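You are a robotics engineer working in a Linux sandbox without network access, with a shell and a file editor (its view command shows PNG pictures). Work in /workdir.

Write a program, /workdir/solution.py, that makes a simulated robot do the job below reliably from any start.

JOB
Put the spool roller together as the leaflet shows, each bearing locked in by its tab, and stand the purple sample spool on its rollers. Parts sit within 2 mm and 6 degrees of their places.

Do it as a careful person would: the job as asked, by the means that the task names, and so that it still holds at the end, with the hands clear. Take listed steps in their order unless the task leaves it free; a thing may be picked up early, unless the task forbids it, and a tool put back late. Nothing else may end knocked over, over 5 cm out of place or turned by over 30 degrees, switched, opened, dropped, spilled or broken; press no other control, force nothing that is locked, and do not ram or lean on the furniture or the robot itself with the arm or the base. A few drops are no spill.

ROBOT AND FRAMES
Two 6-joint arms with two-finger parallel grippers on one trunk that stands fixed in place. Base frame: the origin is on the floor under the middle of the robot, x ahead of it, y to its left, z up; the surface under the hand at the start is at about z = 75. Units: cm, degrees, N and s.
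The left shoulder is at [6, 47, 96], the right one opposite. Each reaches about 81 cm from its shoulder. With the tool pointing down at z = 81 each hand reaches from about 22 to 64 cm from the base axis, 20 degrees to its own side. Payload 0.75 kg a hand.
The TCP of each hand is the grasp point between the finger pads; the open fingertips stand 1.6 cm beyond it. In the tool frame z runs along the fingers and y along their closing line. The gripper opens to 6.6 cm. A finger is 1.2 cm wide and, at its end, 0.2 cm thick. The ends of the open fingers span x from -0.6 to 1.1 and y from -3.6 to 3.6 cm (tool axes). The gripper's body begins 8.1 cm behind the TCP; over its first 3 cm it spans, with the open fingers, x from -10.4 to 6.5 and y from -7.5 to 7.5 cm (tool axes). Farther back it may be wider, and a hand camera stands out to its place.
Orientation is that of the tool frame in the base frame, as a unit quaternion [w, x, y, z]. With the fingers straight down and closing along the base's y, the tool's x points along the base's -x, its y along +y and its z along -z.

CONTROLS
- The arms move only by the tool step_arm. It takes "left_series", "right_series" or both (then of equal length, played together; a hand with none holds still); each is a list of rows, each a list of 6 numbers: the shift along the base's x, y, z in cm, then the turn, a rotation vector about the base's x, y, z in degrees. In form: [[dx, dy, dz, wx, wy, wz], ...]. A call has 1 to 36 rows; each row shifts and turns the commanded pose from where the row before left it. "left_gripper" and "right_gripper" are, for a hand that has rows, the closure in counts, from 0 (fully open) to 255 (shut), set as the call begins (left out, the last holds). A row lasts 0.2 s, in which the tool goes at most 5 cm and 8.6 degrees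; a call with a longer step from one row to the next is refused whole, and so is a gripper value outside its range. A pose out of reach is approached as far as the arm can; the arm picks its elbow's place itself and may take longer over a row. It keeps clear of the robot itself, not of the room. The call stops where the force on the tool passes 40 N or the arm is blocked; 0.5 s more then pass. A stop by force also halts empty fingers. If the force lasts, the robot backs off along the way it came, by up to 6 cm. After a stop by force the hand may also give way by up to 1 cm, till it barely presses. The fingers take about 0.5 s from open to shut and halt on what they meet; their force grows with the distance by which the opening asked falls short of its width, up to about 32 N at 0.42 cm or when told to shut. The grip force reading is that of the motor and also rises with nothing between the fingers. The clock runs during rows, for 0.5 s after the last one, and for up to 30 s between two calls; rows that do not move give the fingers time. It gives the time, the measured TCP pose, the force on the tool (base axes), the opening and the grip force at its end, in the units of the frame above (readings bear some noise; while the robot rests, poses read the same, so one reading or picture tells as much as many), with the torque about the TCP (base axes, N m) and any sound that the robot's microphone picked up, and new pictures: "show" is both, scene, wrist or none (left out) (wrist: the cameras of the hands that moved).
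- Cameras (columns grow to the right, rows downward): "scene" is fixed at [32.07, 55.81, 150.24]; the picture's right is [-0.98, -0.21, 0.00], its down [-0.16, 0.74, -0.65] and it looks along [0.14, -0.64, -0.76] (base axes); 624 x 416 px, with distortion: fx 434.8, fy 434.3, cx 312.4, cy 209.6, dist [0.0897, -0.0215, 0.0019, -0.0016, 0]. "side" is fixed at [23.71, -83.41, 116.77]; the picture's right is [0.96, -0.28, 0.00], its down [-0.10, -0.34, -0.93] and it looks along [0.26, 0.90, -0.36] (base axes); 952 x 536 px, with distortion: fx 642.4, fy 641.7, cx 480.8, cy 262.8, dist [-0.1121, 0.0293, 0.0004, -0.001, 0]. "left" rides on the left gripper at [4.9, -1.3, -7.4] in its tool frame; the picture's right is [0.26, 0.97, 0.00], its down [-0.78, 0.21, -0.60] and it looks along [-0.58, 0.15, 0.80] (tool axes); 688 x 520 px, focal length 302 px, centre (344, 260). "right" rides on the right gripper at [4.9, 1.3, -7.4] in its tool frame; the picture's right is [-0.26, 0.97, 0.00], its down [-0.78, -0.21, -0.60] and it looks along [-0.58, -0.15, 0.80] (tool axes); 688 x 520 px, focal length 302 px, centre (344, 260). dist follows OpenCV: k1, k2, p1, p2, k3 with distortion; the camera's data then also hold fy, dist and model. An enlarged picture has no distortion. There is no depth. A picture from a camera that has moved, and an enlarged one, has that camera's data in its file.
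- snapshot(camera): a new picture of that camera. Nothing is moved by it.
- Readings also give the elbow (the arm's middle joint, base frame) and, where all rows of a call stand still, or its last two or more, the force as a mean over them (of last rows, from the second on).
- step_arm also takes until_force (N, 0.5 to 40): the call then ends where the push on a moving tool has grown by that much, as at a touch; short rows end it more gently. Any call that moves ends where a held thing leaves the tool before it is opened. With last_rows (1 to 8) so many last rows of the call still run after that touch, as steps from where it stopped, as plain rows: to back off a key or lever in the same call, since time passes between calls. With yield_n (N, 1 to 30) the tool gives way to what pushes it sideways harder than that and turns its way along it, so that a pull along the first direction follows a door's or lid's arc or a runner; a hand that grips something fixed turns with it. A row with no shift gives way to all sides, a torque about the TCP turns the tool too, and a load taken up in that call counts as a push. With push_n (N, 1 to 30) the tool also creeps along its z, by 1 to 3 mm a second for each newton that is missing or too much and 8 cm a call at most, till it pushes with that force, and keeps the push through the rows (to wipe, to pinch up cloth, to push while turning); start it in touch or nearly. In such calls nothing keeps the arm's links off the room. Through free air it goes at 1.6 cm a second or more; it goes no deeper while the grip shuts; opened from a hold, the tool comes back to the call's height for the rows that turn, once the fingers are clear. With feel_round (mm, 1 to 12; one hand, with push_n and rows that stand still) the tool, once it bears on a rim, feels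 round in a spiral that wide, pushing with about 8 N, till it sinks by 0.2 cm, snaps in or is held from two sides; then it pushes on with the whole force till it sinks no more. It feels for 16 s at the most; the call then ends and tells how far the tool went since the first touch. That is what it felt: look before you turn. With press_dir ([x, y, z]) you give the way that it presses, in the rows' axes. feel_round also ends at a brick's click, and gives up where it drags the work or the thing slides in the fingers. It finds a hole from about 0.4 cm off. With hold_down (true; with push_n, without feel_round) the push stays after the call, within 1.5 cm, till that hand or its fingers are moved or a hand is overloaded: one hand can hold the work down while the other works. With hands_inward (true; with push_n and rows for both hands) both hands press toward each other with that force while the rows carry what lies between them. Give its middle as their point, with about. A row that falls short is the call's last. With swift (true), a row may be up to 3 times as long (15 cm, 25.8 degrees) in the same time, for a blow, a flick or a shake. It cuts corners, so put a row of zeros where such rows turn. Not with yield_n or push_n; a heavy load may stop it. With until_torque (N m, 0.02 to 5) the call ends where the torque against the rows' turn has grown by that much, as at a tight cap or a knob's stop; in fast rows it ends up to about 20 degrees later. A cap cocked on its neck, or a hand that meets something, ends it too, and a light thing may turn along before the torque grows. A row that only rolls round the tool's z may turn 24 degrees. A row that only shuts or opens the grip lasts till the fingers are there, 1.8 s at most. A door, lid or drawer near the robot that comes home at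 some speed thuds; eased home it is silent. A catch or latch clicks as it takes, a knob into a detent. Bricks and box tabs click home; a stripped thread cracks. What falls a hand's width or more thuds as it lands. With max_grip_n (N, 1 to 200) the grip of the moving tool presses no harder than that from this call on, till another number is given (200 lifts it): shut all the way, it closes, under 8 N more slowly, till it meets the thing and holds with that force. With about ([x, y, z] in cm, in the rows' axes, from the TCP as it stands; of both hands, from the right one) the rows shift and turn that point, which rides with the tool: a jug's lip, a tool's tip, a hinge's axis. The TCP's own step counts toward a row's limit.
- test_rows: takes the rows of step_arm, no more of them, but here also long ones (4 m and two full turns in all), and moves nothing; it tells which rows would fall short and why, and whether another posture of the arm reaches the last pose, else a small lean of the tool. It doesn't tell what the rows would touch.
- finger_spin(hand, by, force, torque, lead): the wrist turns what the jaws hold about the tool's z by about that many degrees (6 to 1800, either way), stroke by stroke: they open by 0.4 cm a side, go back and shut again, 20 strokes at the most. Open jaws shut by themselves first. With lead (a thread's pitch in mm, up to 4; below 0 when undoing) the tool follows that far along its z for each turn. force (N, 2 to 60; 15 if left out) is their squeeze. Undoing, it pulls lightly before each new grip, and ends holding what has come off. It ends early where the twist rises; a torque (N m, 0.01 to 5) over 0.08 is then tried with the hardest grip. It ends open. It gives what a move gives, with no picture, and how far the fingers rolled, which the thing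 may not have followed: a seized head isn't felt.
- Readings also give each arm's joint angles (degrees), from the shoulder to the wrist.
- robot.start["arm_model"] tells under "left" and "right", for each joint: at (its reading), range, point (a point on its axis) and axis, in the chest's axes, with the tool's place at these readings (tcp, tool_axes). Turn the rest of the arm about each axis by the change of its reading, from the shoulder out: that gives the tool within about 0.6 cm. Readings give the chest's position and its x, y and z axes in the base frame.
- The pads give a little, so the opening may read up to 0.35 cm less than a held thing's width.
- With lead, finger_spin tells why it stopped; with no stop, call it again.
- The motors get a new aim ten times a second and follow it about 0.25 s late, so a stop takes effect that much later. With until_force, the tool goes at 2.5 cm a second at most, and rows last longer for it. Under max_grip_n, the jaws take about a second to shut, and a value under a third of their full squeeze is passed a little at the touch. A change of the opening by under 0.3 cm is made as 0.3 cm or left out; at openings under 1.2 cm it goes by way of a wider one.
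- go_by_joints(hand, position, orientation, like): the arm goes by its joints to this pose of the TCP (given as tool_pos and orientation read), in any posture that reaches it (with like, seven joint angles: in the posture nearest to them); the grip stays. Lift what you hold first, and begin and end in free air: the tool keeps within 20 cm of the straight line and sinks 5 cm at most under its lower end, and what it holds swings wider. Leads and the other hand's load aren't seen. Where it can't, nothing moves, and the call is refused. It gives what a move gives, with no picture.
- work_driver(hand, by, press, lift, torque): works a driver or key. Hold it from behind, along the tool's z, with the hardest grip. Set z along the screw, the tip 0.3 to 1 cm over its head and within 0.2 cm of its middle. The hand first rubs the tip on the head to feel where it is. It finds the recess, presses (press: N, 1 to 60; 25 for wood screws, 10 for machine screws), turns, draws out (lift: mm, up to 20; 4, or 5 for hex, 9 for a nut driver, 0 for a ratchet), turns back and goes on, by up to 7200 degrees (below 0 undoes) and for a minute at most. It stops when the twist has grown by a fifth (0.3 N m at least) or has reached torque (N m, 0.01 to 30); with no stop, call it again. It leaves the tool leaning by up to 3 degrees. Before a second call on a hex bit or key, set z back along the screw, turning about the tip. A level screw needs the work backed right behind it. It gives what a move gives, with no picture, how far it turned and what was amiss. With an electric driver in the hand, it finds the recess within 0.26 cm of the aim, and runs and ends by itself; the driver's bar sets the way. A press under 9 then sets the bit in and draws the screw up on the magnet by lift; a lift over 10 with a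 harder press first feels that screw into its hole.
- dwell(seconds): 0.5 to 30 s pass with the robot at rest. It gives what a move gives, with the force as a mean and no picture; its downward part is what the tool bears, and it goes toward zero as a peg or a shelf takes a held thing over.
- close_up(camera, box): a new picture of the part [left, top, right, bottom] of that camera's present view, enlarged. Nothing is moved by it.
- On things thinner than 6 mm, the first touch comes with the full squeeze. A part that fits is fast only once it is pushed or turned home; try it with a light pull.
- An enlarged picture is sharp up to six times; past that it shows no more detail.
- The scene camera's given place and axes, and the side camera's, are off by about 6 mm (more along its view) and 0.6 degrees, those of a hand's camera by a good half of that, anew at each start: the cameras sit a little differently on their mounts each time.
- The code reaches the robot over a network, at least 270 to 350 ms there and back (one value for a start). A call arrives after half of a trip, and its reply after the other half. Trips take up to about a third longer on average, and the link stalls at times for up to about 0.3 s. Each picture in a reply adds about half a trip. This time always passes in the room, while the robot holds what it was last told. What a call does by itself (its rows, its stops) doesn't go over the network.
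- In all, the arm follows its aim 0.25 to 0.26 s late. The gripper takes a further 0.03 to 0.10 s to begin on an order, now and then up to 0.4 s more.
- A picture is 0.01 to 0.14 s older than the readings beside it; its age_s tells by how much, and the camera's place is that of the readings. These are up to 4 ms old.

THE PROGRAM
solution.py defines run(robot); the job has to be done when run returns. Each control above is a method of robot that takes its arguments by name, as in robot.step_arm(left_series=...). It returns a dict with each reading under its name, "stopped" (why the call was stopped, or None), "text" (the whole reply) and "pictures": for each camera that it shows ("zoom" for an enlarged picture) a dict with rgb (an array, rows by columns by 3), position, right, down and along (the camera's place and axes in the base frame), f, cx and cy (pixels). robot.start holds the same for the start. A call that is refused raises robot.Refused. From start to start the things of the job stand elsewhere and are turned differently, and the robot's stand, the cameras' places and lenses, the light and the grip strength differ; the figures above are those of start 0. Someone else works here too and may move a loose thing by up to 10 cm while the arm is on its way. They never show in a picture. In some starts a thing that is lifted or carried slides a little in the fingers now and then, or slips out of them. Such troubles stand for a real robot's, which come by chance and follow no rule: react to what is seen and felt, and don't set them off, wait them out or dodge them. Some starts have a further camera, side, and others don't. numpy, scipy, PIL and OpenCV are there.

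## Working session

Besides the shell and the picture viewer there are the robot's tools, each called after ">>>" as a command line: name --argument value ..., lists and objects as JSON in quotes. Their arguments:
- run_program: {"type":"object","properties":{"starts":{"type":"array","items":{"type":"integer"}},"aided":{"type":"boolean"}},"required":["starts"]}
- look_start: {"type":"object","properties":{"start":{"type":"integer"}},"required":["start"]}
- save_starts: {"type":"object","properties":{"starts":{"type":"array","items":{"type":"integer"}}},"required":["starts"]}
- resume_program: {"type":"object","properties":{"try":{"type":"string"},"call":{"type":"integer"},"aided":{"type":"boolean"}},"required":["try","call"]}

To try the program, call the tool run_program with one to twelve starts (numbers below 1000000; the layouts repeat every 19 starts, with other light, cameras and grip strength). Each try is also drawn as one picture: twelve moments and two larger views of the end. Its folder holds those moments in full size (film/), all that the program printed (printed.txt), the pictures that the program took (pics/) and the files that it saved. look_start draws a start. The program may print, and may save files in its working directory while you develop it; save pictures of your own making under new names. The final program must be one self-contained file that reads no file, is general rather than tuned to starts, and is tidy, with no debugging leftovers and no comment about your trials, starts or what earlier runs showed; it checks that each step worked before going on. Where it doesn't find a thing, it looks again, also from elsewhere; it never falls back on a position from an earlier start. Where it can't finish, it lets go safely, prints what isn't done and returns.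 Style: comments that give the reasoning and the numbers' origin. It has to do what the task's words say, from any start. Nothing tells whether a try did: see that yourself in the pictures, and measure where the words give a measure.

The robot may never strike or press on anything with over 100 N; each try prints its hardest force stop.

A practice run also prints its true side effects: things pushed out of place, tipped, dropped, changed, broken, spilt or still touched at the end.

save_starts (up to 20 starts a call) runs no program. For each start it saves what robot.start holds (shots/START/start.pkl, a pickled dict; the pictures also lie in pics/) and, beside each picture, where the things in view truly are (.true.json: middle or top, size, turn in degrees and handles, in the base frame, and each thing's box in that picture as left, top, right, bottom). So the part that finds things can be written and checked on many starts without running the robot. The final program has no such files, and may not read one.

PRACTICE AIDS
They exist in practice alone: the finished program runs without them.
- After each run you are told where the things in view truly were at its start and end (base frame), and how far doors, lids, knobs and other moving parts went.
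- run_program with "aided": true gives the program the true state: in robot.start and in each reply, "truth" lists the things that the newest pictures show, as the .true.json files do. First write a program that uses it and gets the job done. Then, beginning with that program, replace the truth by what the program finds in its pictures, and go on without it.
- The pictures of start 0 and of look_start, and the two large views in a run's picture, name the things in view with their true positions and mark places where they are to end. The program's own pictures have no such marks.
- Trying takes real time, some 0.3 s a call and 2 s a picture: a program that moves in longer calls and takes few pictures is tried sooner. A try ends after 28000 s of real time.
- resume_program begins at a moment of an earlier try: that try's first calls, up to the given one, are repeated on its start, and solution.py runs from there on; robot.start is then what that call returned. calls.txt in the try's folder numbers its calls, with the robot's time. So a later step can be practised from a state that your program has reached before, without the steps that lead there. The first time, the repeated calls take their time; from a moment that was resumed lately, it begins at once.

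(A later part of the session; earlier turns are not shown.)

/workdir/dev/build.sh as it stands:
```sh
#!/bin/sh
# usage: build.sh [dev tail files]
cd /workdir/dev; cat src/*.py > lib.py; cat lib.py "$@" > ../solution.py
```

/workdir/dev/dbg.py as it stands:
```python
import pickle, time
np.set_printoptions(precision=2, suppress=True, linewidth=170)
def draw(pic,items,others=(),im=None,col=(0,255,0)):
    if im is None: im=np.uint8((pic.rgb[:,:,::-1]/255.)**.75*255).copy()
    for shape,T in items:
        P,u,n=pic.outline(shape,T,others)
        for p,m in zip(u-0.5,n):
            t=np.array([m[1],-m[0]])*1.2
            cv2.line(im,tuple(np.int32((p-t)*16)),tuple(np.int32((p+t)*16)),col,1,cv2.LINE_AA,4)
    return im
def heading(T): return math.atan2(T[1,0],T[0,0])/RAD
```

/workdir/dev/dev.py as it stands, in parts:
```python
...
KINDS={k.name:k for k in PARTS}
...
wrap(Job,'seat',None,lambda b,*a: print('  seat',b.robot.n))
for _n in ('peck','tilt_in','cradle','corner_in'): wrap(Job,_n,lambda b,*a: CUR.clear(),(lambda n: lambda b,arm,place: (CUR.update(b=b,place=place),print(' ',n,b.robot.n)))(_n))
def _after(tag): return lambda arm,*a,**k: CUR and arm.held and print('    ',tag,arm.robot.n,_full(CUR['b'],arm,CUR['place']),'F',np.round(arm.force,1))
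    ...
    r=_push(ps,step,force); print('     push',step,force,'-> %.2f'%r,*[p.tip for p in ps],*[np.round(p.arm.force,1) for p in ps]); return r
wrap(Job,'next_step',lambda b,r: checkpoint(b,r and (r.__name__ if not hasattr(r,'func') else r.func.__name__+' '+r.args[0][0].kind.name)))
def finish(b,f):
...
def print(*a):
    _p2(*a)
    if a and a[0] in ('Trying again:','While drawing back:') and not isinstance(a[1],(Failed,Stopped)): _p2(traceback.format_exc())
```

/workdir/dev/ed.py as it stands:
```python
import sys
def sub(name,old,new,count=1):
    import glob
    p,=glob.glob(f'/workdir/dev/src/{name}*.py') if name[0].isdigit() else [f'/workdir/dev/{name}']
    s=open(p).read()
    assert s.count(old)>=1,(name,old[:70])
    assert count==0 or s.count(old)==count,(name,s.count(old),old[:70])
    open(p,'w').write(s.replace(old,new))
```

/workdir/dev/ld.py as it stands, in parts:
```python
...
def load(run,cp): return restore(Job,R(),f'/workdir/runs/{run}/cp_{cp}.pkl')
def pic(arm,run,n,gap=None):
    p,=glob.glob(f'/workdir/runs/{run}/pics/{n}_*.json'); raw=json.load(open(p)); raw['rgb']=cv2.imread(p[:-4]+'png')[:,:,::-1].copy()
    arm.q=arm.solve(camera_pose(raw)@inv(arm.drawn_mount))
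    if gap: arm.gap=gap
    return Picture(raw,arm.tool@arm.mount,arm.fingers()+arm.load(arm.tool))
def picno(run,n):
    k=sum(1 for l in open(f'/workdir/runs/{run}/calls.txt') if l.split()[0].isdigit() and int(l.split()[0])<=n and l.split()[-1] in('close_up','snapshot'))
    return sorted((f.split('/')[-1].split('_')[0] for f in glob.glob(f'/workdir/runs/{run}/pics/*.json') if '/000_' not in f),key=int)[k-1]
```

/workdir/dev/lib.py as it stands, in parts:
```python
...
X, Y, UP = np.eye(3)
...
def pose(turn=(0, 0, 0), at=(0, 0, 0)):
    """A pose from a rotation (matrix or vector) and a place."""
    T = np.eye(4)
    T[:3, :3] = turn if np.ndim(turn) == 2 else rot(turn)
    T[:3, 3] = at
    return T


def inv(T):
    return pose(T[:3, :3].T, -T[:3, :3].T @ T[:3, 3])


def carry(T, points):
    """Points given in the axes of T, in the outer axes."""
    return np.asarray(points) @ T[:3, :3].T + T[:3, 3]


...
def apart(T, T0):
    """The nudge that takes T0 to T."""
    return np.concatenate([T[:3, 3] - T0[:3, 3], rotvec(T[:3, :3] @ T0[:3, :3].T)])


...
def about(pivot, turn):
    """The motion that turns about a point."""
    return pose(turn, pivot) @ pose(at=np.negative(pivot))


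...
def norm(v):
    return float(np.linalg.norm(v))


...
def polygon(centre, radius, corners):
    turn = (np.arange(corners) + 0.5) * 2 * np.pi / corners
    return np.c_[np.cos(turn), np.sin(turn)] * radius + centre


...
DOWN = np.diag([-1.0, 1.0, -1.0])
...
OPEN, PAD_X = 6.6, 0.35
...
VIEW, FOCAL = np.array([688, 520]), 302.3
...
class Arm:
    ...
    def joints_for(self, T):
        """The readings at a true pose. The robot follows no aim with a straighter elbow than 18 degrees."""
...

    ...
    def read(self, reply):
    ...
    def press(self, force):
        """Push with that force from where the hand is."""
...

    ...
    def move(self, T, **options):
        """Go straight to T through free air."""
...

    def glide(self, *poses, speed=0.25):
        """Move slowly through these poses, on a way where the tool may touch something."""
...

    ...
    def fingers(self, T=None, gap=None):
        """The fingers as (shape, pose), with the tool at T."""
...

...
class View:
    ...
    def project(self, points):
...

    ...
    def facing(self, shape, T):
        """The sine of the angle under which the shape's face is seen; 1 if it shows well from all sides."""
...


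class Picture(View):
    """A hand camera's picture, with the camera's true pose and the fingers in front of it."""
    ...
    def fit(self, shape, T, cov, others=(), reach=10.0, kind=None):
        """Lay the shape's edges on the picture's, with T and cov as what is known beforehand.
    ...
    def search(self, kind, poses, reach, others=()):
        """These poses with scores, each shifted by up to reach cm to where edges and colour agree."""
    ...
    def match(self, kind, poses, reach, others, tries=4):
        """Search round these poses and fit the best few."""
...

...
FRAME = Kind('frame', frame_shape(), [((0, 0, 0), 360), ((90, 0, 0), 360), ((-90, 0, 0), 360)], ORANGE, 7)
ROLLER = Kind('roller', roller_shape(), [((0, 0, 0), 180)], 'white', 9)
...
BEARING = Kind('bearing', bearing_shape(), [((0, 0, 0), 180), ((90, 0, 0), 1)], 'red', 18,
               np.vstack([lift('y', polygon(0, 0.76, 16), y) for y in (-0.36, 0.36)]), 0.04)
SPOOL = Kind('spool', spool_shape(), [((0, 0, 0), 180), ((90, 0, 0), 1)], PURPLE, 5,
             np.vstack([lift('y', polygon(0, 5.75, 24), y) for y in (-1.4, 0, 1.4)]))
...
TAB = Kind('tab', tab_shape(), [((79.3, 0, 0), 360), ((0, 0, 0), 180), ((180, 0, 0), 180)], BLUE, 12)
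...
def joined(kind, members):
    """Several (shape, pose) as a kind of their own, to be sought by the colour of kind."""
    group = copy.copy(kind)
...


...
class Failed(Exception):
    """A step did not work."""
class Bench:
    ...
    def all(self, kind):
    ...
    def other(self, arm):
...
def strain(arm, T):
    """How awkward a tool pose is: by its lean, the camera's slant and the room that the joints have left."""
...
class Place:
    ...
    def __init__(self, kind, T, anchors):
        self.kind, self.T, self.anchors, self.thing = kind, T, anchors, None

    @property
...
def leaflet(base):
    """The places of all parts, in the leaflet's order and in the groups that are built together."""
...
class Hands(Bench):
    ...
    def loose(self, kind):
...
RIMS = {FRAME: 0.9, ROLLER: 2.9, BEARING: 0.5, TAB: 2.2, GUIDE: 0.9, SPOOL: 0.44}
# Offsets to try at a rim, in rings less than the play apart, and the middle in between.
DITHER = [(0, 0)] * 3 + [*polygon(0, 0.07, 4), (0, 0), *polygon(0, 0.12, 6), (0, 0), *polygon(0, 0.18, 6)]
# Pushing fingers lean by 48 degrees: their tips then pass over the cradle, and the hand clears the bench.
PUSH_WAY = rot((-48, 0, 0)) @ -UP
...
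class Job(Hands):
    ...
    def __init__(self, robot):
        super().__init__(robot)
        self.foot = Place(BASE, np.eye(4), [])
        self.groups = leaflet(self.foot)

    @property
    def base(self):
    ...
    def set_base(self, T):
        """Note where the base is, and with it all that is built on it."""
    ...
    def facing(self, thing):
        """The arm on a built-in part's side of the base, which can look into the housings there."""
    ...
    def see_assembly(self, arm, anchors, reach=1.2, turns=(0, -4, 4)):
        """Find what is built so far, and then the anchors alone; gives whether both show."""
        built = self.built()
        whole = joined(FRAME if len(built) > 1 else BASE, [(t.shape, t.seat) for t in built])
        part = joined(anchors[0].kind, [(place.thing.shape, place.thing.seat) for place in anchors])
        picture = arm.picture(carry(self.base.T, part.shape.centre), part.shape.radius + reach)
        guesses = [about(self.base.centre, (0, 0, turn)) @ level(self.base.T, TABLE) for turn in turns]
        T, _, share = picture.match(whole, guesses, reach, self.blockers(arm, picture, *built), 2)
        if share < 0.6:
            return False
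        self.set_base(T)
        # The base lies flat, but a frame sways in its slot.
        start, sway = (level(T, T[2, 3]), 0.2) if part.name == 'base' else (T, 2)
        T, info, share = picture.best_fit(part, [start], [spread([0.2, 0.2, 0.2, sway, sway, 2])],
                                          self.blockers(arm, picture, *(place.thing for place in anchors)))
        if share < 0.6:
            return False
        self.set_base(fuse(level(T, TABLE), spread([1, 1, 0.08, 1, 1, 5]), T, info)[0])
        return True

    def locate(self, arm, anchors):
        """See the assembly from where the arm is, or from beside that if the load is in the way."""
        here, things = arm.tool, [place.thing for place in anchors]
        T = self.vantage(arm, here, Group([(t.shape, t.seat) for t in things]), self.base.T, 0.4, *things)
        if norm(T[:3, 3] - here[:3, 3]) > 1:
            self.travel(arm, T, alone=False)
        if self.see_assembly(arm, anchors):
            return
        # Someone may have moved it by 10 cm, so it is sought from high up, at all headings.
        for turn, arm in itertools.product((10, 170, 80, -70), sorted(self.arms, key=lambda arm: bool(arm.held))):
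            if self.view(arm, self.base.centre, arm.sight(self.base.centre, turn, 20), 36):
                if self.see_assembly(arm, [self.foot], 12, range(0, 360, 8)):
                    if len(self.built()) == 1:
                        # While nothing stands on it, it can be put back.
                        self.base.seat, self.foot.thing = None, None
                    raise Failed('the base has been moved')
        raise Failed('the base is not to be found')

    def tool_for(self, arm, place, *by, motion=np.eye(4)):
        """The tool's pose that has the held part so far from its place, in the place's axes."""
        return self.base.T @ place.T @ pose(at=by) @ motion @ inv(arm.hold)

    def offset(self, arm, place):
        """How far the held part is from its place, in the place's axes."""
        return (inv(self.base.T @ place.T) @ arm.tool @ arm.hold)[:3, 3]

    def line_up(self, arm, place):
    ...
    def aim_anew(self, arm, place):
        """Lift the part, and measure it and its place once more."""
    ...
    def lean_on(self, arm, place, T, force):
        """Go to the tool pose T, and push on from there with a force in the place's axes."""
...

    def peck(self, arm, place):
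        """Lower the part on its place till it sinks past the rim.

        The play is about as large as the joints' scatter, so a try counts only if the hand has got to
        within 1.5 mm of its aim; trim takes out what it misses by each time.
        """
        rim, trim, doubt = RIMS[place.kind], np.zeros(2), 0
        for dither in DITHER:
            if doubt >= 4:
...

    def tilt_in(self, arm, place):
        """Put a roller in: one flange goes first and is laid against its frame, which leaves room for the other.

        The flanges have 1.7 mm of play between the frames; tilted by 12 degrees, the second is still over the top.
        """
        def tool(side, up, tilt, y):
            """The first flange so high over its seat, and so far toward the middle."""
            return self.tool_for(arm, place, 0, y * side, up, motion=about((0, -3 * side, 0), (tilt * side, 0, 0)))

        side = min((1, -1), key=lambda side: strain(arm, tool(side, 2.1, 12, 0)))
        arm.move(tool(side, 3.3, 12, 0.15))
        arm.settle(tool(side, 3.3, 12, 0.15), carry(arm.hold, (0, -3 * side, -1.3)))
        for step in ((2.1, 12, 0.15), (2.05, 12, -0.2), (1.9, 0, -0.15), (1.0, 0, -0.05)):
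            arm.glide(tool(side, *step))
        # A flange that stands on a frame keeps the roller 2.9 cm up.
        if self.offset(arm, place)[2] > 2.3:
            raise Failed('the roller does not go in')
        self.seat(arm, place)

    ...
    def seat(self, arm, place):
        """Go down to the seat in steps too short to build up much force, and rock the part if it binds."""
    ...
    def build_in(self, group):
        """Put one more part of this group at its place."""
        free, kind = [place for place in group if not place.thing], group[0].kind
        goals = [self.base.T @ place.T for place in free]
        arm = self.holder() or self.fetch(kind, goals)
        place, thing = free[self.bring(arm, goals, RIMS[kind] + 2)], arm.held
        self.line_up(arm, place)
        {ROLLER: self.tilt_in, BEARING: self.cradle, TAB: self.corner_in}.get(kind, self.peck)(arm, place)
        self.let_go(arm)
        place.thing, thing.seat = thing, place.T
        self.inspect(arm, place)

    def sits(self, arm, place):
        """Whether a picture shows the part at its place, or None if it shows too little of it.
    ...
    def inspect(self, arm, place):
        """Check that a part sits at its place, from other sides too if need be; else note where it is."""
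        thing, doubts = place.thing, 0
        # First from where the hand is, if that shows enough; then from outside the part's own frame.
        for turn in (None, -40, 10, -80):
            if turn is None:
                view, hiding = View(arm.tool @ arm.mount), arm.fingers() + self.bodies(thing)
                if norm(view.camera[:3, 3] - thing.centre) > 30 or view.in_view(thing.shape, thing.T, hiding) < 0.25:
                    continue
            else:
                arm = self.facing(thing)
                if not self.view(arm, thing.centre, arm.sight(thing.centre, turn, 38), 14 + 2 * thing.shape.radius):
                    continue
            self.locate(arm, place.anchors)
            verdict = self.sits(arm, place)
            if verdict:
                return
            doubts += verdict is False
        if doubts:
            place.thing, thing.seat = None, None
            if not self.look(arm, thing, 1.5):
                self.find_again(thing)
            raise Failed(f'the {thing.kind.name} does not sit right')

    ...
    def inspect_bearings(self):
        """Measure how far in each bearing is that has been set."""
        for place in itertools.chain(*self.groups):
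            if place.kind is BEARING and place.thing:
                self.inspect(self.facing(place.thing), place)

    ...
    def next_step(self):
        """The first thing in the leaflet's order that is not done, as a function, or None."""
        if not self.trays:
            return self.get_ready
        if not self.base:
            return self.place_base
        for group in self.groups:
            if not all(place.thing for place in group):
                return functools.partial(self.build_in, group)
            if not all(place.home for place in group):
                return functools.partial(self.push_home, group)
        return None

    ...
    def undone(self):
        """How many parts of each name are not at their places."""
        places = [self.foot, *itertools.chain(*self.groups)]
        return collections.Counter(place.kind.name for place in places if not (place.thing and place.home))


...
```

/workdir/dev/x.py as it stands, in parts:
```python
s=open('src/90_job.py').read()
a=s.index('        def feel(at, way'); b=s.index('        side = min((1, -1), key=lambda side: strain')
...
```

```bash
cd /workdir/runs; cat > /tmp/pk2.py <<'EOF'
import re,glob,sys
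rows=[]
for d in sorted(glob.glob('0[23]*_start*')):
    if d[:3]<'025': continue
    try: s=open(d+'/log.txt').read()
    except: continue
    for blk in s.split('== CP')[1:]:
        m=re.match(r' \d+ build_in (frame)',blk)
        if not m or ' peck ' not in blk: continue
        b=blk[blk.index(' peck '):]
        pre=b.split(' seat ')[0]
        n=pre.count(' press ')
        arm=re.search(r'take \d+ (\w+).* w ([\d.]+).*lean (\d+)',blk)
        h=re.findall(r'hold \d+ \w+ \[(.*?)\]',blk.split(' seat ')[0])
        if arm and h: rows.append((arm[1],arm[2],int(arm[3]),n,d,[[float(x) for x in k.split()] for k in h]))
for r in sorted(rows):
    print(*r[:5],*['(%.2f %.2f r%.1f p%.1f y%.1f)'%(k[0],k[1],k[3],k[4],k[5]) for k in r[5]])
EOF
python3 /tmp/pk2.py | cut -c1-170
```

```text
left 1.13 0 0 025_start89 (-0.02 0.08 r-0.9 p0.0 y-0.0)
left 1.13 0 0 025_start94 (0.10 -0.01 r0.2 p0.7 y-0.0)
left 1.13 0 0 025_start98 (-0.04 0.10 r-1.0 p-0.1 y-0.1)
left 1.13 0 0 028_start103 (-0.02 0.01 r-0.3 p-0.0 y0.0)
left 1.13 0 0 028_start106 (0.03 0.06 r-0.9 p0.0 y-0.2)
left 1.13 0 0 028_start108 (0.04 -0.05 r0.6 p0.2 y0.2)
left 1.13 0 0 034_start113 (0.00 -0.08 r0.8 p0.1 y-0.0)
left 1.13 0 0 034_start115 (0.00 -0.05 r0.4 p0.0 y-0.0)
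left 1.13 0 0 034_start123 (0.03 -0.05 r0.7 p0.1 y-0.0)
left 1.13 0 0 037_start125 (-0.00 -0.04 r0.5 p0.2 y-0.1)
left 1.13 0 0 037_start127 (0.05 0.03 r-0.1 p-0.0 y-0.0)
left 1.13 0 0 037_start132 (-0.01 -0.04 r0.5 p0.0 y0.0)
left 1.13 0 1 025_start96 (0.08 -0.09 r0.7 p-0.0 y0.1)
left 1.13 0 1 028_start104 (0.05 -0.11 r1.5 p0.1 y0.1)
left 1.13 0 1 034_start117 (-0.03 -0.01 r0.2 p0.1 y-0.1)
left 1.13 0 1 037_start122 (-0.03 -0.03 r0.0 p0.1 y-0.0)
left 1.13 0 1 037_start134 (-0.01 0.01 r-0.3 p0.2 y0.0)
left 1.13 12 0 025_start93 (-0.06 -0.06 r0.9 p-0.1 y0.1)
left 1.13 12 0 028_start101 (0.02 0.05 r-0.6 p0.1 y0.1)
left 1.13 12 0 034_start112 (-0.06 -0.16 r2.0 p0.1 y-0.8)
left 1.13 12 1 025_start95 (-0.03 -0.04 r0.4 p-0.0 y-0.2)
left 1.13 12 1 028_start111 (0.03 -0.15 r1.9 p-0.1 y0.5)
left 1.13 12 1 034_start114 (-0.02 0.00 r-0.2 p0.1 y-0.1)
left 1.13 12 1 037_start131 (-0.02 -0.04 r0.2 p0.1 y-0.0)
left 1.13 12 1 037_start133 (-0.04 0.08 r-1.1 p-0.1 y0.2)
left 1.76 16 1 037_start135 (-0.01 0.04 r-0.6 p0.1 y0.0)
left 1.76 20 0 025_start99 (0.05 -0.04 r0.7 p0.2 y0.2)
left 1.76 20 0 034_start128 (-0.07 0.05 r-0.8 p0.1 y-0.2)
left 1.76 20 1 025_start90 (-0.08 0.09 r-0.8 p-0.2 y-0.3)
left 1.76 20 1 025_start92 (0.03 -0.05 r0.8 p0.0 y0.2)
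left 1.76 20 1 025_start97 (0.11 -0.01 r0.3 p0.4 y-0.1)
left 1.76 20 1 028_start102 (0.05 0.02 r-0.1 p0.0 y-0.2)
left 1.76 20 1 028_start105 (0.06 0.08 r-0.8 p0.2 y-0.4)
left 1.76 20 1 028_start109 (-0.03 0.02 r-0.5 p0.1 y0.1)
left 1.76 20 1 034_start116 (0.04 -0.05 r0.6 p0.1 y-0.2)
left 1.76 20 1 037_start130 (-0.01 0.04 r-0.4 p0.1 y0.0)
left 1.76 20 3 037_start124 (0.04 -0.07 r1.0 p0.0 y0.2)
left 1.76 20 7 034_start118 (0.14 -0.07 r1.1 p0.3 y0.2) (-0.12 0.01 r-0.3 p-0.3 y-0.3)
right 1.13 0 0 025_start92 (-0.12 -0.04 r0.5 p-0.2 y0.0)
right 1.13 0 0 025_start93 (0.00 0.05 r-1.0 p0.2 y0.0)
right 1.13 0 0 025_start94 (-0.04 0.03 r0.3 p0.1 y-0.0)
right 1.13 0 0 025_start95 (-0.05 0.08 r-0.8 p0.1 y-0.1)
right 1.13 0 0 025_start98 (-0.04 0.10 r-1.2 p0.1 y-0.0)
right 1.13 0 0 025_start99 (-0.02 0.00 r-0.2 p0.1 y0.2)
right 1.13 0 0 028_start103 (0.03 0.07 r-0.9 p0.2 y-0.2)
right 1.13 0 0 028_start105 (0.09 -0.06 r0.5 p0.1 y0.0)
right 1.13 0 0 028_start107 (-0.01 0.13 r-1.4 p-0.0 y-0.2)
right 1.13 0 0 028_start109 (-0.01 -0.01 r0.5 p0.2 y0.1)
right 1.13 0 0 034_start112 (0.05 0.05 r-0.9 p0.2 y-0.0)
right 1.13 0 0 034_start113 (0.21 -0.02 r0.2 p0.3 y0.2)
right 1.13 0 0 034_start119 (0.02 0.05 r-0.7 p-0.1 y0.0)
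right 1.13 0 0 034_start123 (0.15 -0.06 r0.5 p0.6 y0.0)
right 1.13 0 0 034_start128 (-0.02 -0.01 r0.6 p0.1 y0.2)
right 1.13 0 0 037_start122 (0.19 0.05 r-0.9 p0.4 y-0.1)
right 1.13 0 0 037_start124 (-0.03 0.08 r-0.5 p-0.1 y-0.0)
right 1.13 0 0 037_start126 (-0.09 0.10 r-0.6 p0.7 y-0.1)
right 1.13 0 0 037_start130 (-0.09 -0.10 r0.8 p-0.2 y0.2)
right 1.13 0 0 037_start131 (0.01 0.03 r0.3 p0.1 y0.1)
right 1.13 0 0 037_start132 (-0.07 -0.14 r1.4 p0.1 y0.2)
right 1.13 0 0 037_start133 (0.01 0.06 r0.0 p0.1 y-0.2)
right 1.13 0 0 037_start135 (0.01 0.06 r-0.9 p0.2 y-0.0)
right 1.13 0 1 025_start88 (-0.10 0.00 r0.4 p-0.3 y-0.1)
right 1.13 0 1 025_start88 (0.07 0.08 r-0.7 p0.1 y-0.1)
right 1.13 0 1 025_start90 (-0.04 0.00 r0.1 p0.1 y0.0)
right 1.13 0 1 025_start97 (-0.04 0.07 r-0.7 p-0.3 y-0.1)
right 1.13 0 1 028_start100 (-0.03 -0.01 r0.2 p0.1 y0.0)
right 1.13 0 1 028_start101 (0.00 0.03 r-0.5 p0.1 y0.0)
right 1.13 0 1 028_start107 (0.01 0.05 r-0.3 p-0.2 y0.0)
right 1.13 0 1 028_start111 (0.04 0.05 r0.1 p0.1 y-0.1)
right 1.13 0 1 034_start114 (-0.01 0.01 r0.2 p0.1 y-0.1)
right 1.13 0 1 034_start118 (0.00 -0.02 r0.5 p-0.2 y0.3)
right 1.13 0 1 037_start129 (0.09 -0.17 r1.7 p0.2 y0.1)
right 1.13 0 2 034_start116 (-0.01 0.06 r-0.2 p-0.1 y-0.2)
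right 1.13 0 3 028_start110 (-0.06 -0.11 r1.0 p0.0 y-0.1)
right 1.13 0 3 037_start126 (-0.04 0.07 r-0.5 p-0.3 y-0.0)
right 1.13 0 3 038_start127 (-0.07 -0.16 r1.7 p0.1 y0.1)
right 1.13 0 5 028_start108 (0.05 0.16 r-1.7 p0.2 y0.2) (0.01 -0.10 r1.4 p0.1 y-0.0)
right 1.13 0 6 025_start89 (0.18 0.17 r-2.0 p0.6 y0.0) (0.03 -0.13 r1.6 p0.2 y0.0)
right 1.13 0 6 034_start117 (0.22 -0.04 r0.3 p0.4 y0.3) (-0.23 -0.06 r0.7 p-3.0 y-0.3) (-0.09 -0.01 r0.1 p-1.0 y-0.6)
right 1.13 0 10 037_start127 (-0.11 -0.18 r1.9 p-0.1 y0.1) (-0.05 0.12 r-1.8 p-0.4 y-0.1) (-0.03 0.01 r-0.2 p-0.3 y-0.1)
right 1.13 0 14 028_start104 (-0.01 -0.20 r2.1 p-0.0 y0.1) (-0.03 0.11 r-1.6 p-0.4 y0.1) (-0.02 0.02 r-0.3 p-0.2 y0.1) (-0.03 -0.01 r0.1 p-0.4 y-0.1)
right 1.13 12 0 028_start100 (0.22 -0.04 r0.4 p0.3 y-0.2)
right 1.13 12 0 028_start110 (-0.10 -0.13 r1.5 p-0.1 y0.2)
right 1.13 12 0 037_start125 (0.15 0.06 r-0.5 p-0.6 y0.2) (-0.00 0.00 r-0.0 p-0.1 y-0.0)
right 1.13 12 0 037_start129 (0.00 -0.05 r0.4 p-0.0 y0.1)
right 1.13 12 0 037_start134 (0.04 0.10 r-1.3 p-0.0 y0.3)
right 1.13 12 1 025_start91 (-0.01 -0.02 r-0.3 p0.0 y-0.0)
right 1.13 12 1 025_start96 (0.04 -0.06 r1.0 p-0.2 y-0.1)
right 1.13 12 1 028_start106 (-0.03 -0.09 r1.2 p0.0 y-0.2)
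right 1.13 12 1 034_start115 (0.02 -0.03 r0.6 p0.1 y-0.3)
right 1.13 12 1 034_start119 (-0.15 -0.06 r0.8 p-0.4 y0.1)
right 1.13 12 2 028_start102 (0.00 0.04 r-0.5 p-0.2 y0.1)
right 1.13 54 4 025_start91 (0.15 -0.03 r0.1 p0.2 y0.1) (-0.14 0.00 r0.3 p-2.9 y-0.2) (-0.48 0.01 r-0.3 p-5.5 y0.1) (-0.46 0.01 r-0.2 p-5.5 y-0.1)
```

```bash
cd /workdir/dev; cat > /tmp/e.py <<'EOF'
from ed import sub
F='90'
sub(F,'''# Offsets to try at a rim, in rings less than the play apart, and the middle in between.
DITHER = [(0, 0)] * 3 + [*polygon(0, 0.07, 4), (0, 0), *polygon(0, 0.12, 6), (0, 0), *polygon(0, 0.18, 6)]
''','''# Offsets to try at a rim, round a hole or across a slot. The rims' chamfers catch a part from 1.5 mm off,
# and the errors of the part in the hand and of its place add up to 3 mm at worst.
ROUND = [(0, 0)] * 2 + [*polygon(0, 0.1, 4), (0, 0), *polygon(0, 0.18, 6), (0, 0), *polygon(0, 0.28, 8)]
ACROSS = [(0, y) for y in (0, 0.14, -0.14, 0, 0.28, -0.28, 0.14, -0.14, 0.4, -0.4)]
''')
sub(F,'''    def offset(self, arm, place):
        """How far the held part is from its place, in the place's axes."""
        return (inv(self.base.T @ place.T) @ arm.tool @ arm.hold)[:3, 3]
''','''    def offset(self, arm, place, motion=np.eye(4)):
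        """How far the held part is from its place, in the place's axes: the converse of tool_for."""
        return (inv(self.base.T @ place.T) @ arm.tool @ arm.hold @ inv(motion))[:3, 3]
''')
sub(F,'''        """The tool's pose that has the held part so far from its place, in the place's axes."""
''','''        """The tool's pose that has the held part so far from its place, in the place's axes, after a motion."""
''')
s=open('src/90_job.py').read()
a=s.index('    def peck(');b=s.index('    def tilt_in(')
s=s[:a]+'''    def peck(self, arm, place, offsets, motion=np.eye(4)):
        """Lower the part on its place, at one offset after the other, till it sinks past the rim."""
        rim, trim, doubt = RIMS[place.kind], np.zeros(2), 0
        for offset in offsets:
            if doubt >= 4:
                self.aim_anew(arm, place)
                doubt = 0
            # The joints scatter by as much as the offsets differ; trim takes out what the hand misses by.
            for _ in range(3):
                x, y = offset - trim
                arm.move(self.tool_for(arm, place, x, y, rim + 0.8, motion=motion), speed=1, rest=1)
                arm.glide(self.tool_for(arm, place, x, y, rim + 0.15, motion=motion))
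                miss = self.offset(arm, place, motion)[:2] - offset
                if norm(miss) > 0.6:
                    raise Failed(f'the {place.kind.name} is held off its place')
                trim += 0.6 * miss
                if norm(miss) < 0.15:
                    break
            arm.glide(self.tool_for(arm, place, x, y, rim - 0.55, motion=motion))
            # On the rim the part stays up, in the opening it follows: half of the way tells them apart.
            if self.offset(arm, place, motion)[2] > rim - 0.28:
                # On one end of a frame, more than this would turn it in the fingers.
                arm.press(-(3.5 if place.kind is FRAME else 5) * UP)
            sunk = rim - self.offset(arm, place, motion)[2]
            if sunk > 0.28:
                return
            # A part that has sunk only a little may have moved in the fingers.
            doubt += 4 if sunk > 0.15 else 1
        raise Failed(f'the {place.kind.name} does not go in')

    def straight_in(self, arm, place):
        """Put the guide into its hole, or the spool between the rollers' flanges."""
        self.peck(arm, place, ROUND)
        self.seat(arm, place)

    def end_in(self, arm, place):
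        """Put a frame in: one end dips into the slot and is laid against the slot's end; then the other follows.

        That leaves only the way across the slot to be found by trying.
        """
        def motion(side, x, tilt):
            """The first end so far beyond its place, and the other one raised."""
            return pose(at=x * side * X) @ about((5.2 * side, 0, 0), (0, tilt * side, 0))

        def tool(side, y, x, tilt):
            return self.tool_for(arm, place, 0, y, RIMS[FRAME] - 0.55, motion=motion(side, x, tilt))

        # Tilted by 5 degrees, the second end stays 9 mm higher and so over the rim.
        side = min((1, -1), key=lambda side: strain(arm, tool(side, 0, -0.5, 5)))
        self.peck(arm, place, ACROSS, motion(side, -0.5, 5))
        y = self.offset(arm, place)[1]
        # 1 N holds it to the slot's end, and is too little to push the base along.
        for x, tilt, down in ((-0.1, 5, 0), (0.1, 4, 0), (0.1, 1.5, 0.5), (0.05, 0, 1.5)):
            self.lean_on(arm, place, tool(side, y, x, tilt), (side, 0, -down))
        self.seat(arm, place)

'''+s[b:]
open('src/90_job.py','w').write(s)
sub(F,'''        {ROLLER: self.tilt_in, BEARING: self.cradle, TAB: self.corner_in}.get(kind, self.peck)(arm, place)
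''','''        ways_in = {FRAME: self.end_in, ROLLER: self.tilt_in, BEARING: self.cradle, TAB: self.corner_in}
        ways_in.get(kind, self.straight_in)(arm, place)
''')
# doubted places
sub('80','''        self.kind, self.T, self.anchors, self.thing = kind, T, anchors, None
''','''        self.kind, self.T, self.anchors = kind, T, anchors
        # The part that has been put here, and whether a picture has still to show that it sits right.
        self.thing, self.unchecked = None, False
''')
sub(F,'''        self.groups = leaflet(self.foot)
''','''        self.groups = leaflet(self.foot)
        self.places = [self.foot, *itertools.chain(*self.groups)]
''')
sub(F,'''        built = self.built()
        whole = joined(''','''        # A part that may sit wrongly would draw the fit away.
        built = [place.thing for place in self.places if place.thing and not place.unchecked]
        whole = joined(''')
sub(F,'''so it is sought from high up, at all headings.
''','''so it is sought from high up. Its two ends look
        # too much alike from there, so the one that has turned less is taken for the same.
''')
sub(F,'''range(0, 360, 8)):''','''sorted(range(-88, 89, 8), key=abs)):''')
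sub(F,'''                    raise Failed('the base has been moved')''','''                    raise Failed('the base did not show where it had been')''')
sub(F,'''        thing, doubts = place.thing, 0
''','''        thing, place.unchecked, doubts = place.thing, True, 0
''')
sub(F,'''            if verdict:
                return
            doubts += verdict is False
        if doubts:
''','''            if verdict:
                doubts = 0
                break
            doubts += verdict is False
        place.unchecked = False
        if doubts:
''')
sub(F,'''        for place in itertools.chain(*self.groups):
            if place.kind is BEARING''','''        for place in self.places:
            if place.kind is BEARING''')
sub(F,'''        for group in self.groups:
            if not all(place.thing for''','''        for place in self.places:
            if place.unchecked:
                return functools.partial(self.inspect, self.facing(place.thing), place)
        for group in self.groups:
            if not all(place.thing for''')
sub(F,'''        places = [self.foot, *itertools.chain(*self.groups)]
        return collections.Counter(place.kind.name for place in places if not (place.thing and place.home))
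''','''        return collections.Counter(place.kind.name for place in self.places
                                   if not place.thing or place.unchecked or not place.home)
''')
sub('dev.py',"for _n in ('peck','tilt_in'","for _n in ('straight_in','end_in','tilt_in'")
sub('dev.py',"r.func.__name__+' '+r.args[0][0].kind.name","r.func.__name__+' '+(r.args[-1] if r.func.__name__=='inspect' else r.args[0][0]).kind.name")
EOF
PYTHONPATH=. python3 /tmp/e.py; ./build.sh; python3 lint.py; cat sm.py; grep -n "def locate" -A22 lib.py
```

```text
undefined set()
attrs set()
unused ['run'] []
import sys,re,glob
for d in sorted(sum((glob.glob('/workdir/runs/'+a+'*') for a in sys.argv[1:]),[])):
    out=[];pk=0;t0=None
    for l in open(d+'/log.txt'):
        if l.startswith('== CP'):
            w=l.split(); nm=w[4][:2] if w[3]=='build_in' else w[3][:4]
            out.append(('/%d'%pk if pk else '')+' %s@%s'%(nm,w[2])); pk=0
        elif l.startswith('Trying'): out.append(' [!'+l[14:].strip().replace('the ','')+']')
        elif l.startswith(' put_down'): out.append(' pd')
        elif 'FIND AGAIN' in l: out.append(' FA')
        elif 'STOPPED' in l: out.append(' STOP')
        elif l.startswith('END'): out.append('\n   '+l.strip())
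        elif re.match(r'\S*(Error|Failed|Stopped|Refused)',l): out.append('\n   '+l.strip())
        elif l.startswith('     glide'): pk+=1
    print(d.split('/')[-1],''.join(out))
2066:    def locate(self, arm, anchors):
2067-        """See the assembly from where the arm is, or from beside that if the load is in the way."""
2068-        here, things = arm.tool, [place.thing for place in anchors]
2069-        T = self.vantage(arm, here, Group([(t.shape, t.seat) for t in things]), self.base.T, 0.4, *things)
2070-        if norm(T[:3, 3] - here[:3, 3]) > 1:
2071-            self.travel(arm, T, alone=False)
2072-        if self.see_assembly(arm, anchors):
2073-            return
2074-        # Someone may have moved it by 10 cm, so it is sought from high up. Its two ends look
2075-        # too much alike from there, so the one that has turned less is taken for the same.
2076-        for turn, arm in itertools.product((10, 170, 80, -70), sorted(self.arms, key=lambda arm: bool(arm.held))):
2077-            if self.view(arm, self.base.centre, arm.sight(self.base.centre, turn, 20), 36):
2078-                if self.see_assembly(arm, [self.foot], 12, sorted(range(-88, 89, 8), key=abs)):
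2079-                    if len(self.built()) == 1:
2080-                        # While nothing stands on it, it can be put back.
2081-                        self.base.seat, self.foot.thing = None, None
2082-                    raise Failed('the base did not show where it had been')
2083-        raise Failed('the base is not to be found')
2084-
2085-    def tool_for(self, arm, place, *by, motion=np.eye(4)):
2086-        """The tool's pose that has the held part so far from its place, in the place's axes, after a motion."""
2087-        return self.base.T @ place.T @ pose(at=by) @ motion @ inv(arm.hold)
2088-
```

```bash
cd /workdir/dev; cat > /tmp/e.py <<'EOF'
from ed import sub
F='90'
sub(F,'''        elif kind is SPOOL:
''','''        elif kind is FRAME:
            # With one end left on the rim, its other end would still fit.
            starts += [about((5.2 * side, 0, 0), (0, 5.5 * side, 0)) for side in (1, -1)]
        elif kind is SPOOL:
''')
EOF
PYTHONPATH=. python3 /tmp/e.py; ./build.sh; cat ld.py tsits.py | cut -c1-240
```

```text
import sys,json,glob; sys.path.insert(0,'/workdir/dev')
exec(open('/workdir/dev/lib.py').read()); exec(open('/workdir/dev/dbg.py').read())
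_src=open('/workdir/dev/dev.py').read(); exec(_src[:_src.index('def wrap')])
START=pickle.load(open('/workdir/shots/0/start.pkl','rb'))
class R: start=START; n=0; Refused=KeyError
def load(run,cp): return restore(Job,R(),f'/workdir/runs/{run}/cp_{cp}.pkl')
def pic(arm,run,n,gap=None):
    p,=glob.glob(f'/workdir/runs/{run}/pics/{n}_*.json'); raw=json.load(open(p)); raw['rgb']=cv2.imread(p[:-4]+'png')[:,:,::-1].copy()
    arm.q=arm.solve(camera_pose(raw)@inv(arm.drawn_mount))
    if gap: arm.gap=gap
    return Picture(raw,arm.tool@arm.mount,arm.fingers()+arm.load(arm.tool))
def picno(run,n):
    k=sum(1 for l in open(f'/workdir/runs/{run}/calls.txt') if l.split()[0].isdigit() and int(l.split()[0])<=n and l.split()[-1] in('close_up','snapshot'))
    return sorted((f.split('/')[-1].split('_')[0] for f in glob.glob(f'/workdir/runs/{run}/pics/*.json') if '/000_' not in f),key=int)[k-1]
import sys,re,glob,os
os.environ['OMP_NUM_THREADS']='1'
exec(open('/workdir/dev/ld.py').read())
from multiprocessing import Pool
def one(job):
    run,cp,n,an,old=job
    b=load(run,cp); arm=getattr(b,an)
    for a in b.arms: a.held=None
    b.other(arm).q=b.other(arm).joints_for(pose(DOWN,(27,36*b.other(arm).side,103)))
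    P=pic(arm,run,picno(run,n),OPEN); mid=P.on_level(VIEW/2,78.8)
    place=min((p for g in b.groups for p in g if p.kind is BEARING),key=lambda p:norm((b.base.T@p.T)[:3,3]-mid))
    if not place.thing:
        t=b.loose(BEARING)[0]; place.thing=t; t.seat=place.T; b.set_base(b.base.T)
    arm.picture=lambda *a: pic(arm,run,picno(run,n-1),OPEN)
    ok=b.see_assembly(arm,place.anchors)
    arm.picture=lambda *a: pic(arm,run,picno(run,n),OPEN)
    L={}
    f=Picture.best_fit
    def bf(s,*a):
        r=f(s,*a); L.update(r=r,p=s,o=a[3]); return r 
    Picture.best_fit=bf
    t0=time.process_time(); v=b.sits(arm,place); Picture.best_fit=f
    return f"{run} {n} {ok} old {old} new {v} {apart(inv(b.base.T@place.T)@L['r'][0],np.eye(4))} sh {L['r'][2]:.2f} out {place.out:.2f} cpu {time.process_time()-t0:.1f}"
jobs=[]
for d in sorted(sum((glob.glob('/workdir/runs/'+a+'*') for a in sys.argv[1:]),[])):
    for l in open(d+'/log.txt'):
        w=l.split()
        if l.startswith('== CP'): cp=int(w[2])
        if w and w[0]=='sits' and w[3]=='bearing': jobs.append((d.split('/')[-1],cp,int(w[1]),w[2],w[4]+' '+l[l.index('out'):][4:9]))
if os.environ.get('ONLY'): jobs=[j for j in jobs if not j[4].startswith('True')]
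with Pool(2) as p:
    for r in p.imap(one,jobs): print(re.sub(' +',' ',r))
```

```bash
cd /workdir/dev; nproc; cat > tsits3.py <<'EOF'
import sys,re,glob,os
os.environ['OMP_NUM_THREADS']='1'
exec(open('/workdir/dev/ld.py').read())
from multiprocessing import Pool
def one(job):
    run,cp,n,an,kn,old=job; kind=KINDS[kn]
    b=load(run,cp); arm=getattr(b,an)
    for a in b.arms: a.held=None
    b.other(arm).q=b.other(arm).joints_for(pose(DOWN,(27,36*b.other(arm).side,103)))
    P=pic(arm,run,picno(run,n),OPEN)
    place=min((p for p in b.places if p.kind is kind),key=lambda p:norm(P.project(carry(b.base.T@p.T,kind.shape.centre))-VIEW/2))
    if not place.thing:
        t=b.loose(kind)[0]; place.thing=t; t.seat=place.T; b.set_base(b.base.T)
    place.unchecked=True
    arm.picture=lambda *a: pic(arm,run,picno(run,n-1),OPEN)
    S=[]; f=Picture.best_fit; L={}
    def bf(s,*a):
        r=f(s,*a); L.update(r=r); S.append(round(r[2],2)); return r 
    Picture.best_fit=bf
    ok=b.see_assembly(arm,place.anchors)
    arm.picture=lambda *a: pic(arm,run,picno(run,n),OPEN)
    v=b.sits(arm,place); Picture.best_fit=f
    return (not ok or str(v)!=old or not v or S[0]<.72),f"{run} {n} {kn} {ok} old {old} new {v} {apart(inv(b.base.T@place.T)@L['r'][0],np.eye(4))} sh {[float(s) for s in S]}"
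jobs=[]
for d in sorted(sum((glob.glob('/workdir/runs/'+a+'*') for a in sys.argv[2:]),[])):
    for l in open(d+'/log.txt'):
        w=l.split()
        if l.startswith('== CP'): cp=int(w[2])
        if w and w[0]=='sits' and w[3] in sys.argv[1]: jobs.append((d.split('/')[-1],cp,int(w[1]),w[2],w[3],w[4]))
print(len(jobs))
with Pool(2) as p:
    for bad,r in p.imap(one,jobs):
        if bad: print(re.sub(' +',' ',r),flush=True)
EOF
time python3 tsits3.py frame,roller,tab,guide,spool 037 034 2>&1 | cut -c1-170
```

```text
2
217
034_start114 700 guide True old False new False [ 0.02 -0.01 0.02 0.11 -1.19 -4.7 ] sh [0.86, 0.95, 0.55]
034_start123 611 guide True old False new True [ 0. -0. -0.01 0.04 -0.87 6.04] sh [0.93, 0.99, 0.74]
037_start125 719 guide True old False new False [ 0.03 -0.01 -0. -0.1 -1.91 -6.6 ] sh [0.88, 0.94, 0.62]
037_start127 235 frame True old False new False [-0.15 -0.1 0.58 -0.91 -3.81 0.19] sh [0.94, 0.98, 0.65]
037_start127 310 roller True old True new True [ 0.04 -0.11 0.26 2.18 0. -0.52] sh [0.7, 0.84, 0.87]
037_start127 346 roller True old False new False [-0.04 0.03 0.05 -1.62 -0. -0.16] sh [0.63, 0.79, 0.66]
037_start127 350 roller False old True new True [-0.01 -0.13 0.07 6.41 0. 0.09] sh [0.59, 0.78]
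037_start131 726 guide True old False new False [-0.01 0.01 0. 0.31 -0.57 5.14] sh [0.87, 0.96, 0.69]
real	1m27.460s
user	2m50.199s
sys	0m0.847s
```

```bash
cd /workdir/dev; ls; cat build.sh; wc -l lib.py; ls ../runs | tail -30
```

```text
a1.py
a2.py
a3.py
astcmp.py
base.py
base_fit.pkl
bearing_fit.pkl
build.sh
cal.pkl
cmp.py
cp.py
dbg.py
dev.py
e.py
e1.py
e10.py
e11.py
e12.py
e13.py
e14.py
e15.py
e16.py
e17.py
e18.py
e19.py
e2.py
e20.py
e21.py
e22.py
e23.py
e24.py
e25.py
e3.py
e4.py
e5.py
e6.py
e7.py
e8.py
e9.py
ed.py
fn.sh
frame_fit.pkl
full.py
geo.py
guide_fit.pkl
holds.pkl
ld.py
lib.py
lib_before.py
lint.py
log.txt
m_fing.py
m_frame.py
m_rest.py
mkhold.py
mont.py
off.py
olddev.py
quiet.py
rawof.py
roller_fit.pkl
shape.py
sm.py
spool_fit.pkl
src
src_bak1
src_bak2
src_bak3
src_bak4
src_bak5
src_bak6
src_bak7
src_bak8
src_bak9
t1.py
t10.py
t11.py
t12.py
t13.py
t14.py
t2.py
t20.py
t21.py
t22.py
t23.py
t24.py
t3.py
t4.py
t5.py
t6.py
t7.py
t8.py
t9.py
tab_fit.pkl
thold.py
truth.pkl
tsits.py
tsits2.py
tsits3.py
vh.py
x.py
#!/bin/sh
# usage: build.sh [dev tail files]
cd /workdir/dev; cat src/*.py > lib.py; cat lib.py "$@" > ../solution.py
2499 lib.py
031_start102
032_start102
033_start104
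034_start112
034_start113
034_start114
034_start115
034_start116
034_start117
034_start118
034_start119
034_start120
034_start121
034_start123
034_start128
035_start120
036_start121
037_start122
037_start124
037_start125
037_start126
037_start127
037_start129
037_start130
037_start131
037_start132
037_start133
037_start134
037_start135
038_start127
```

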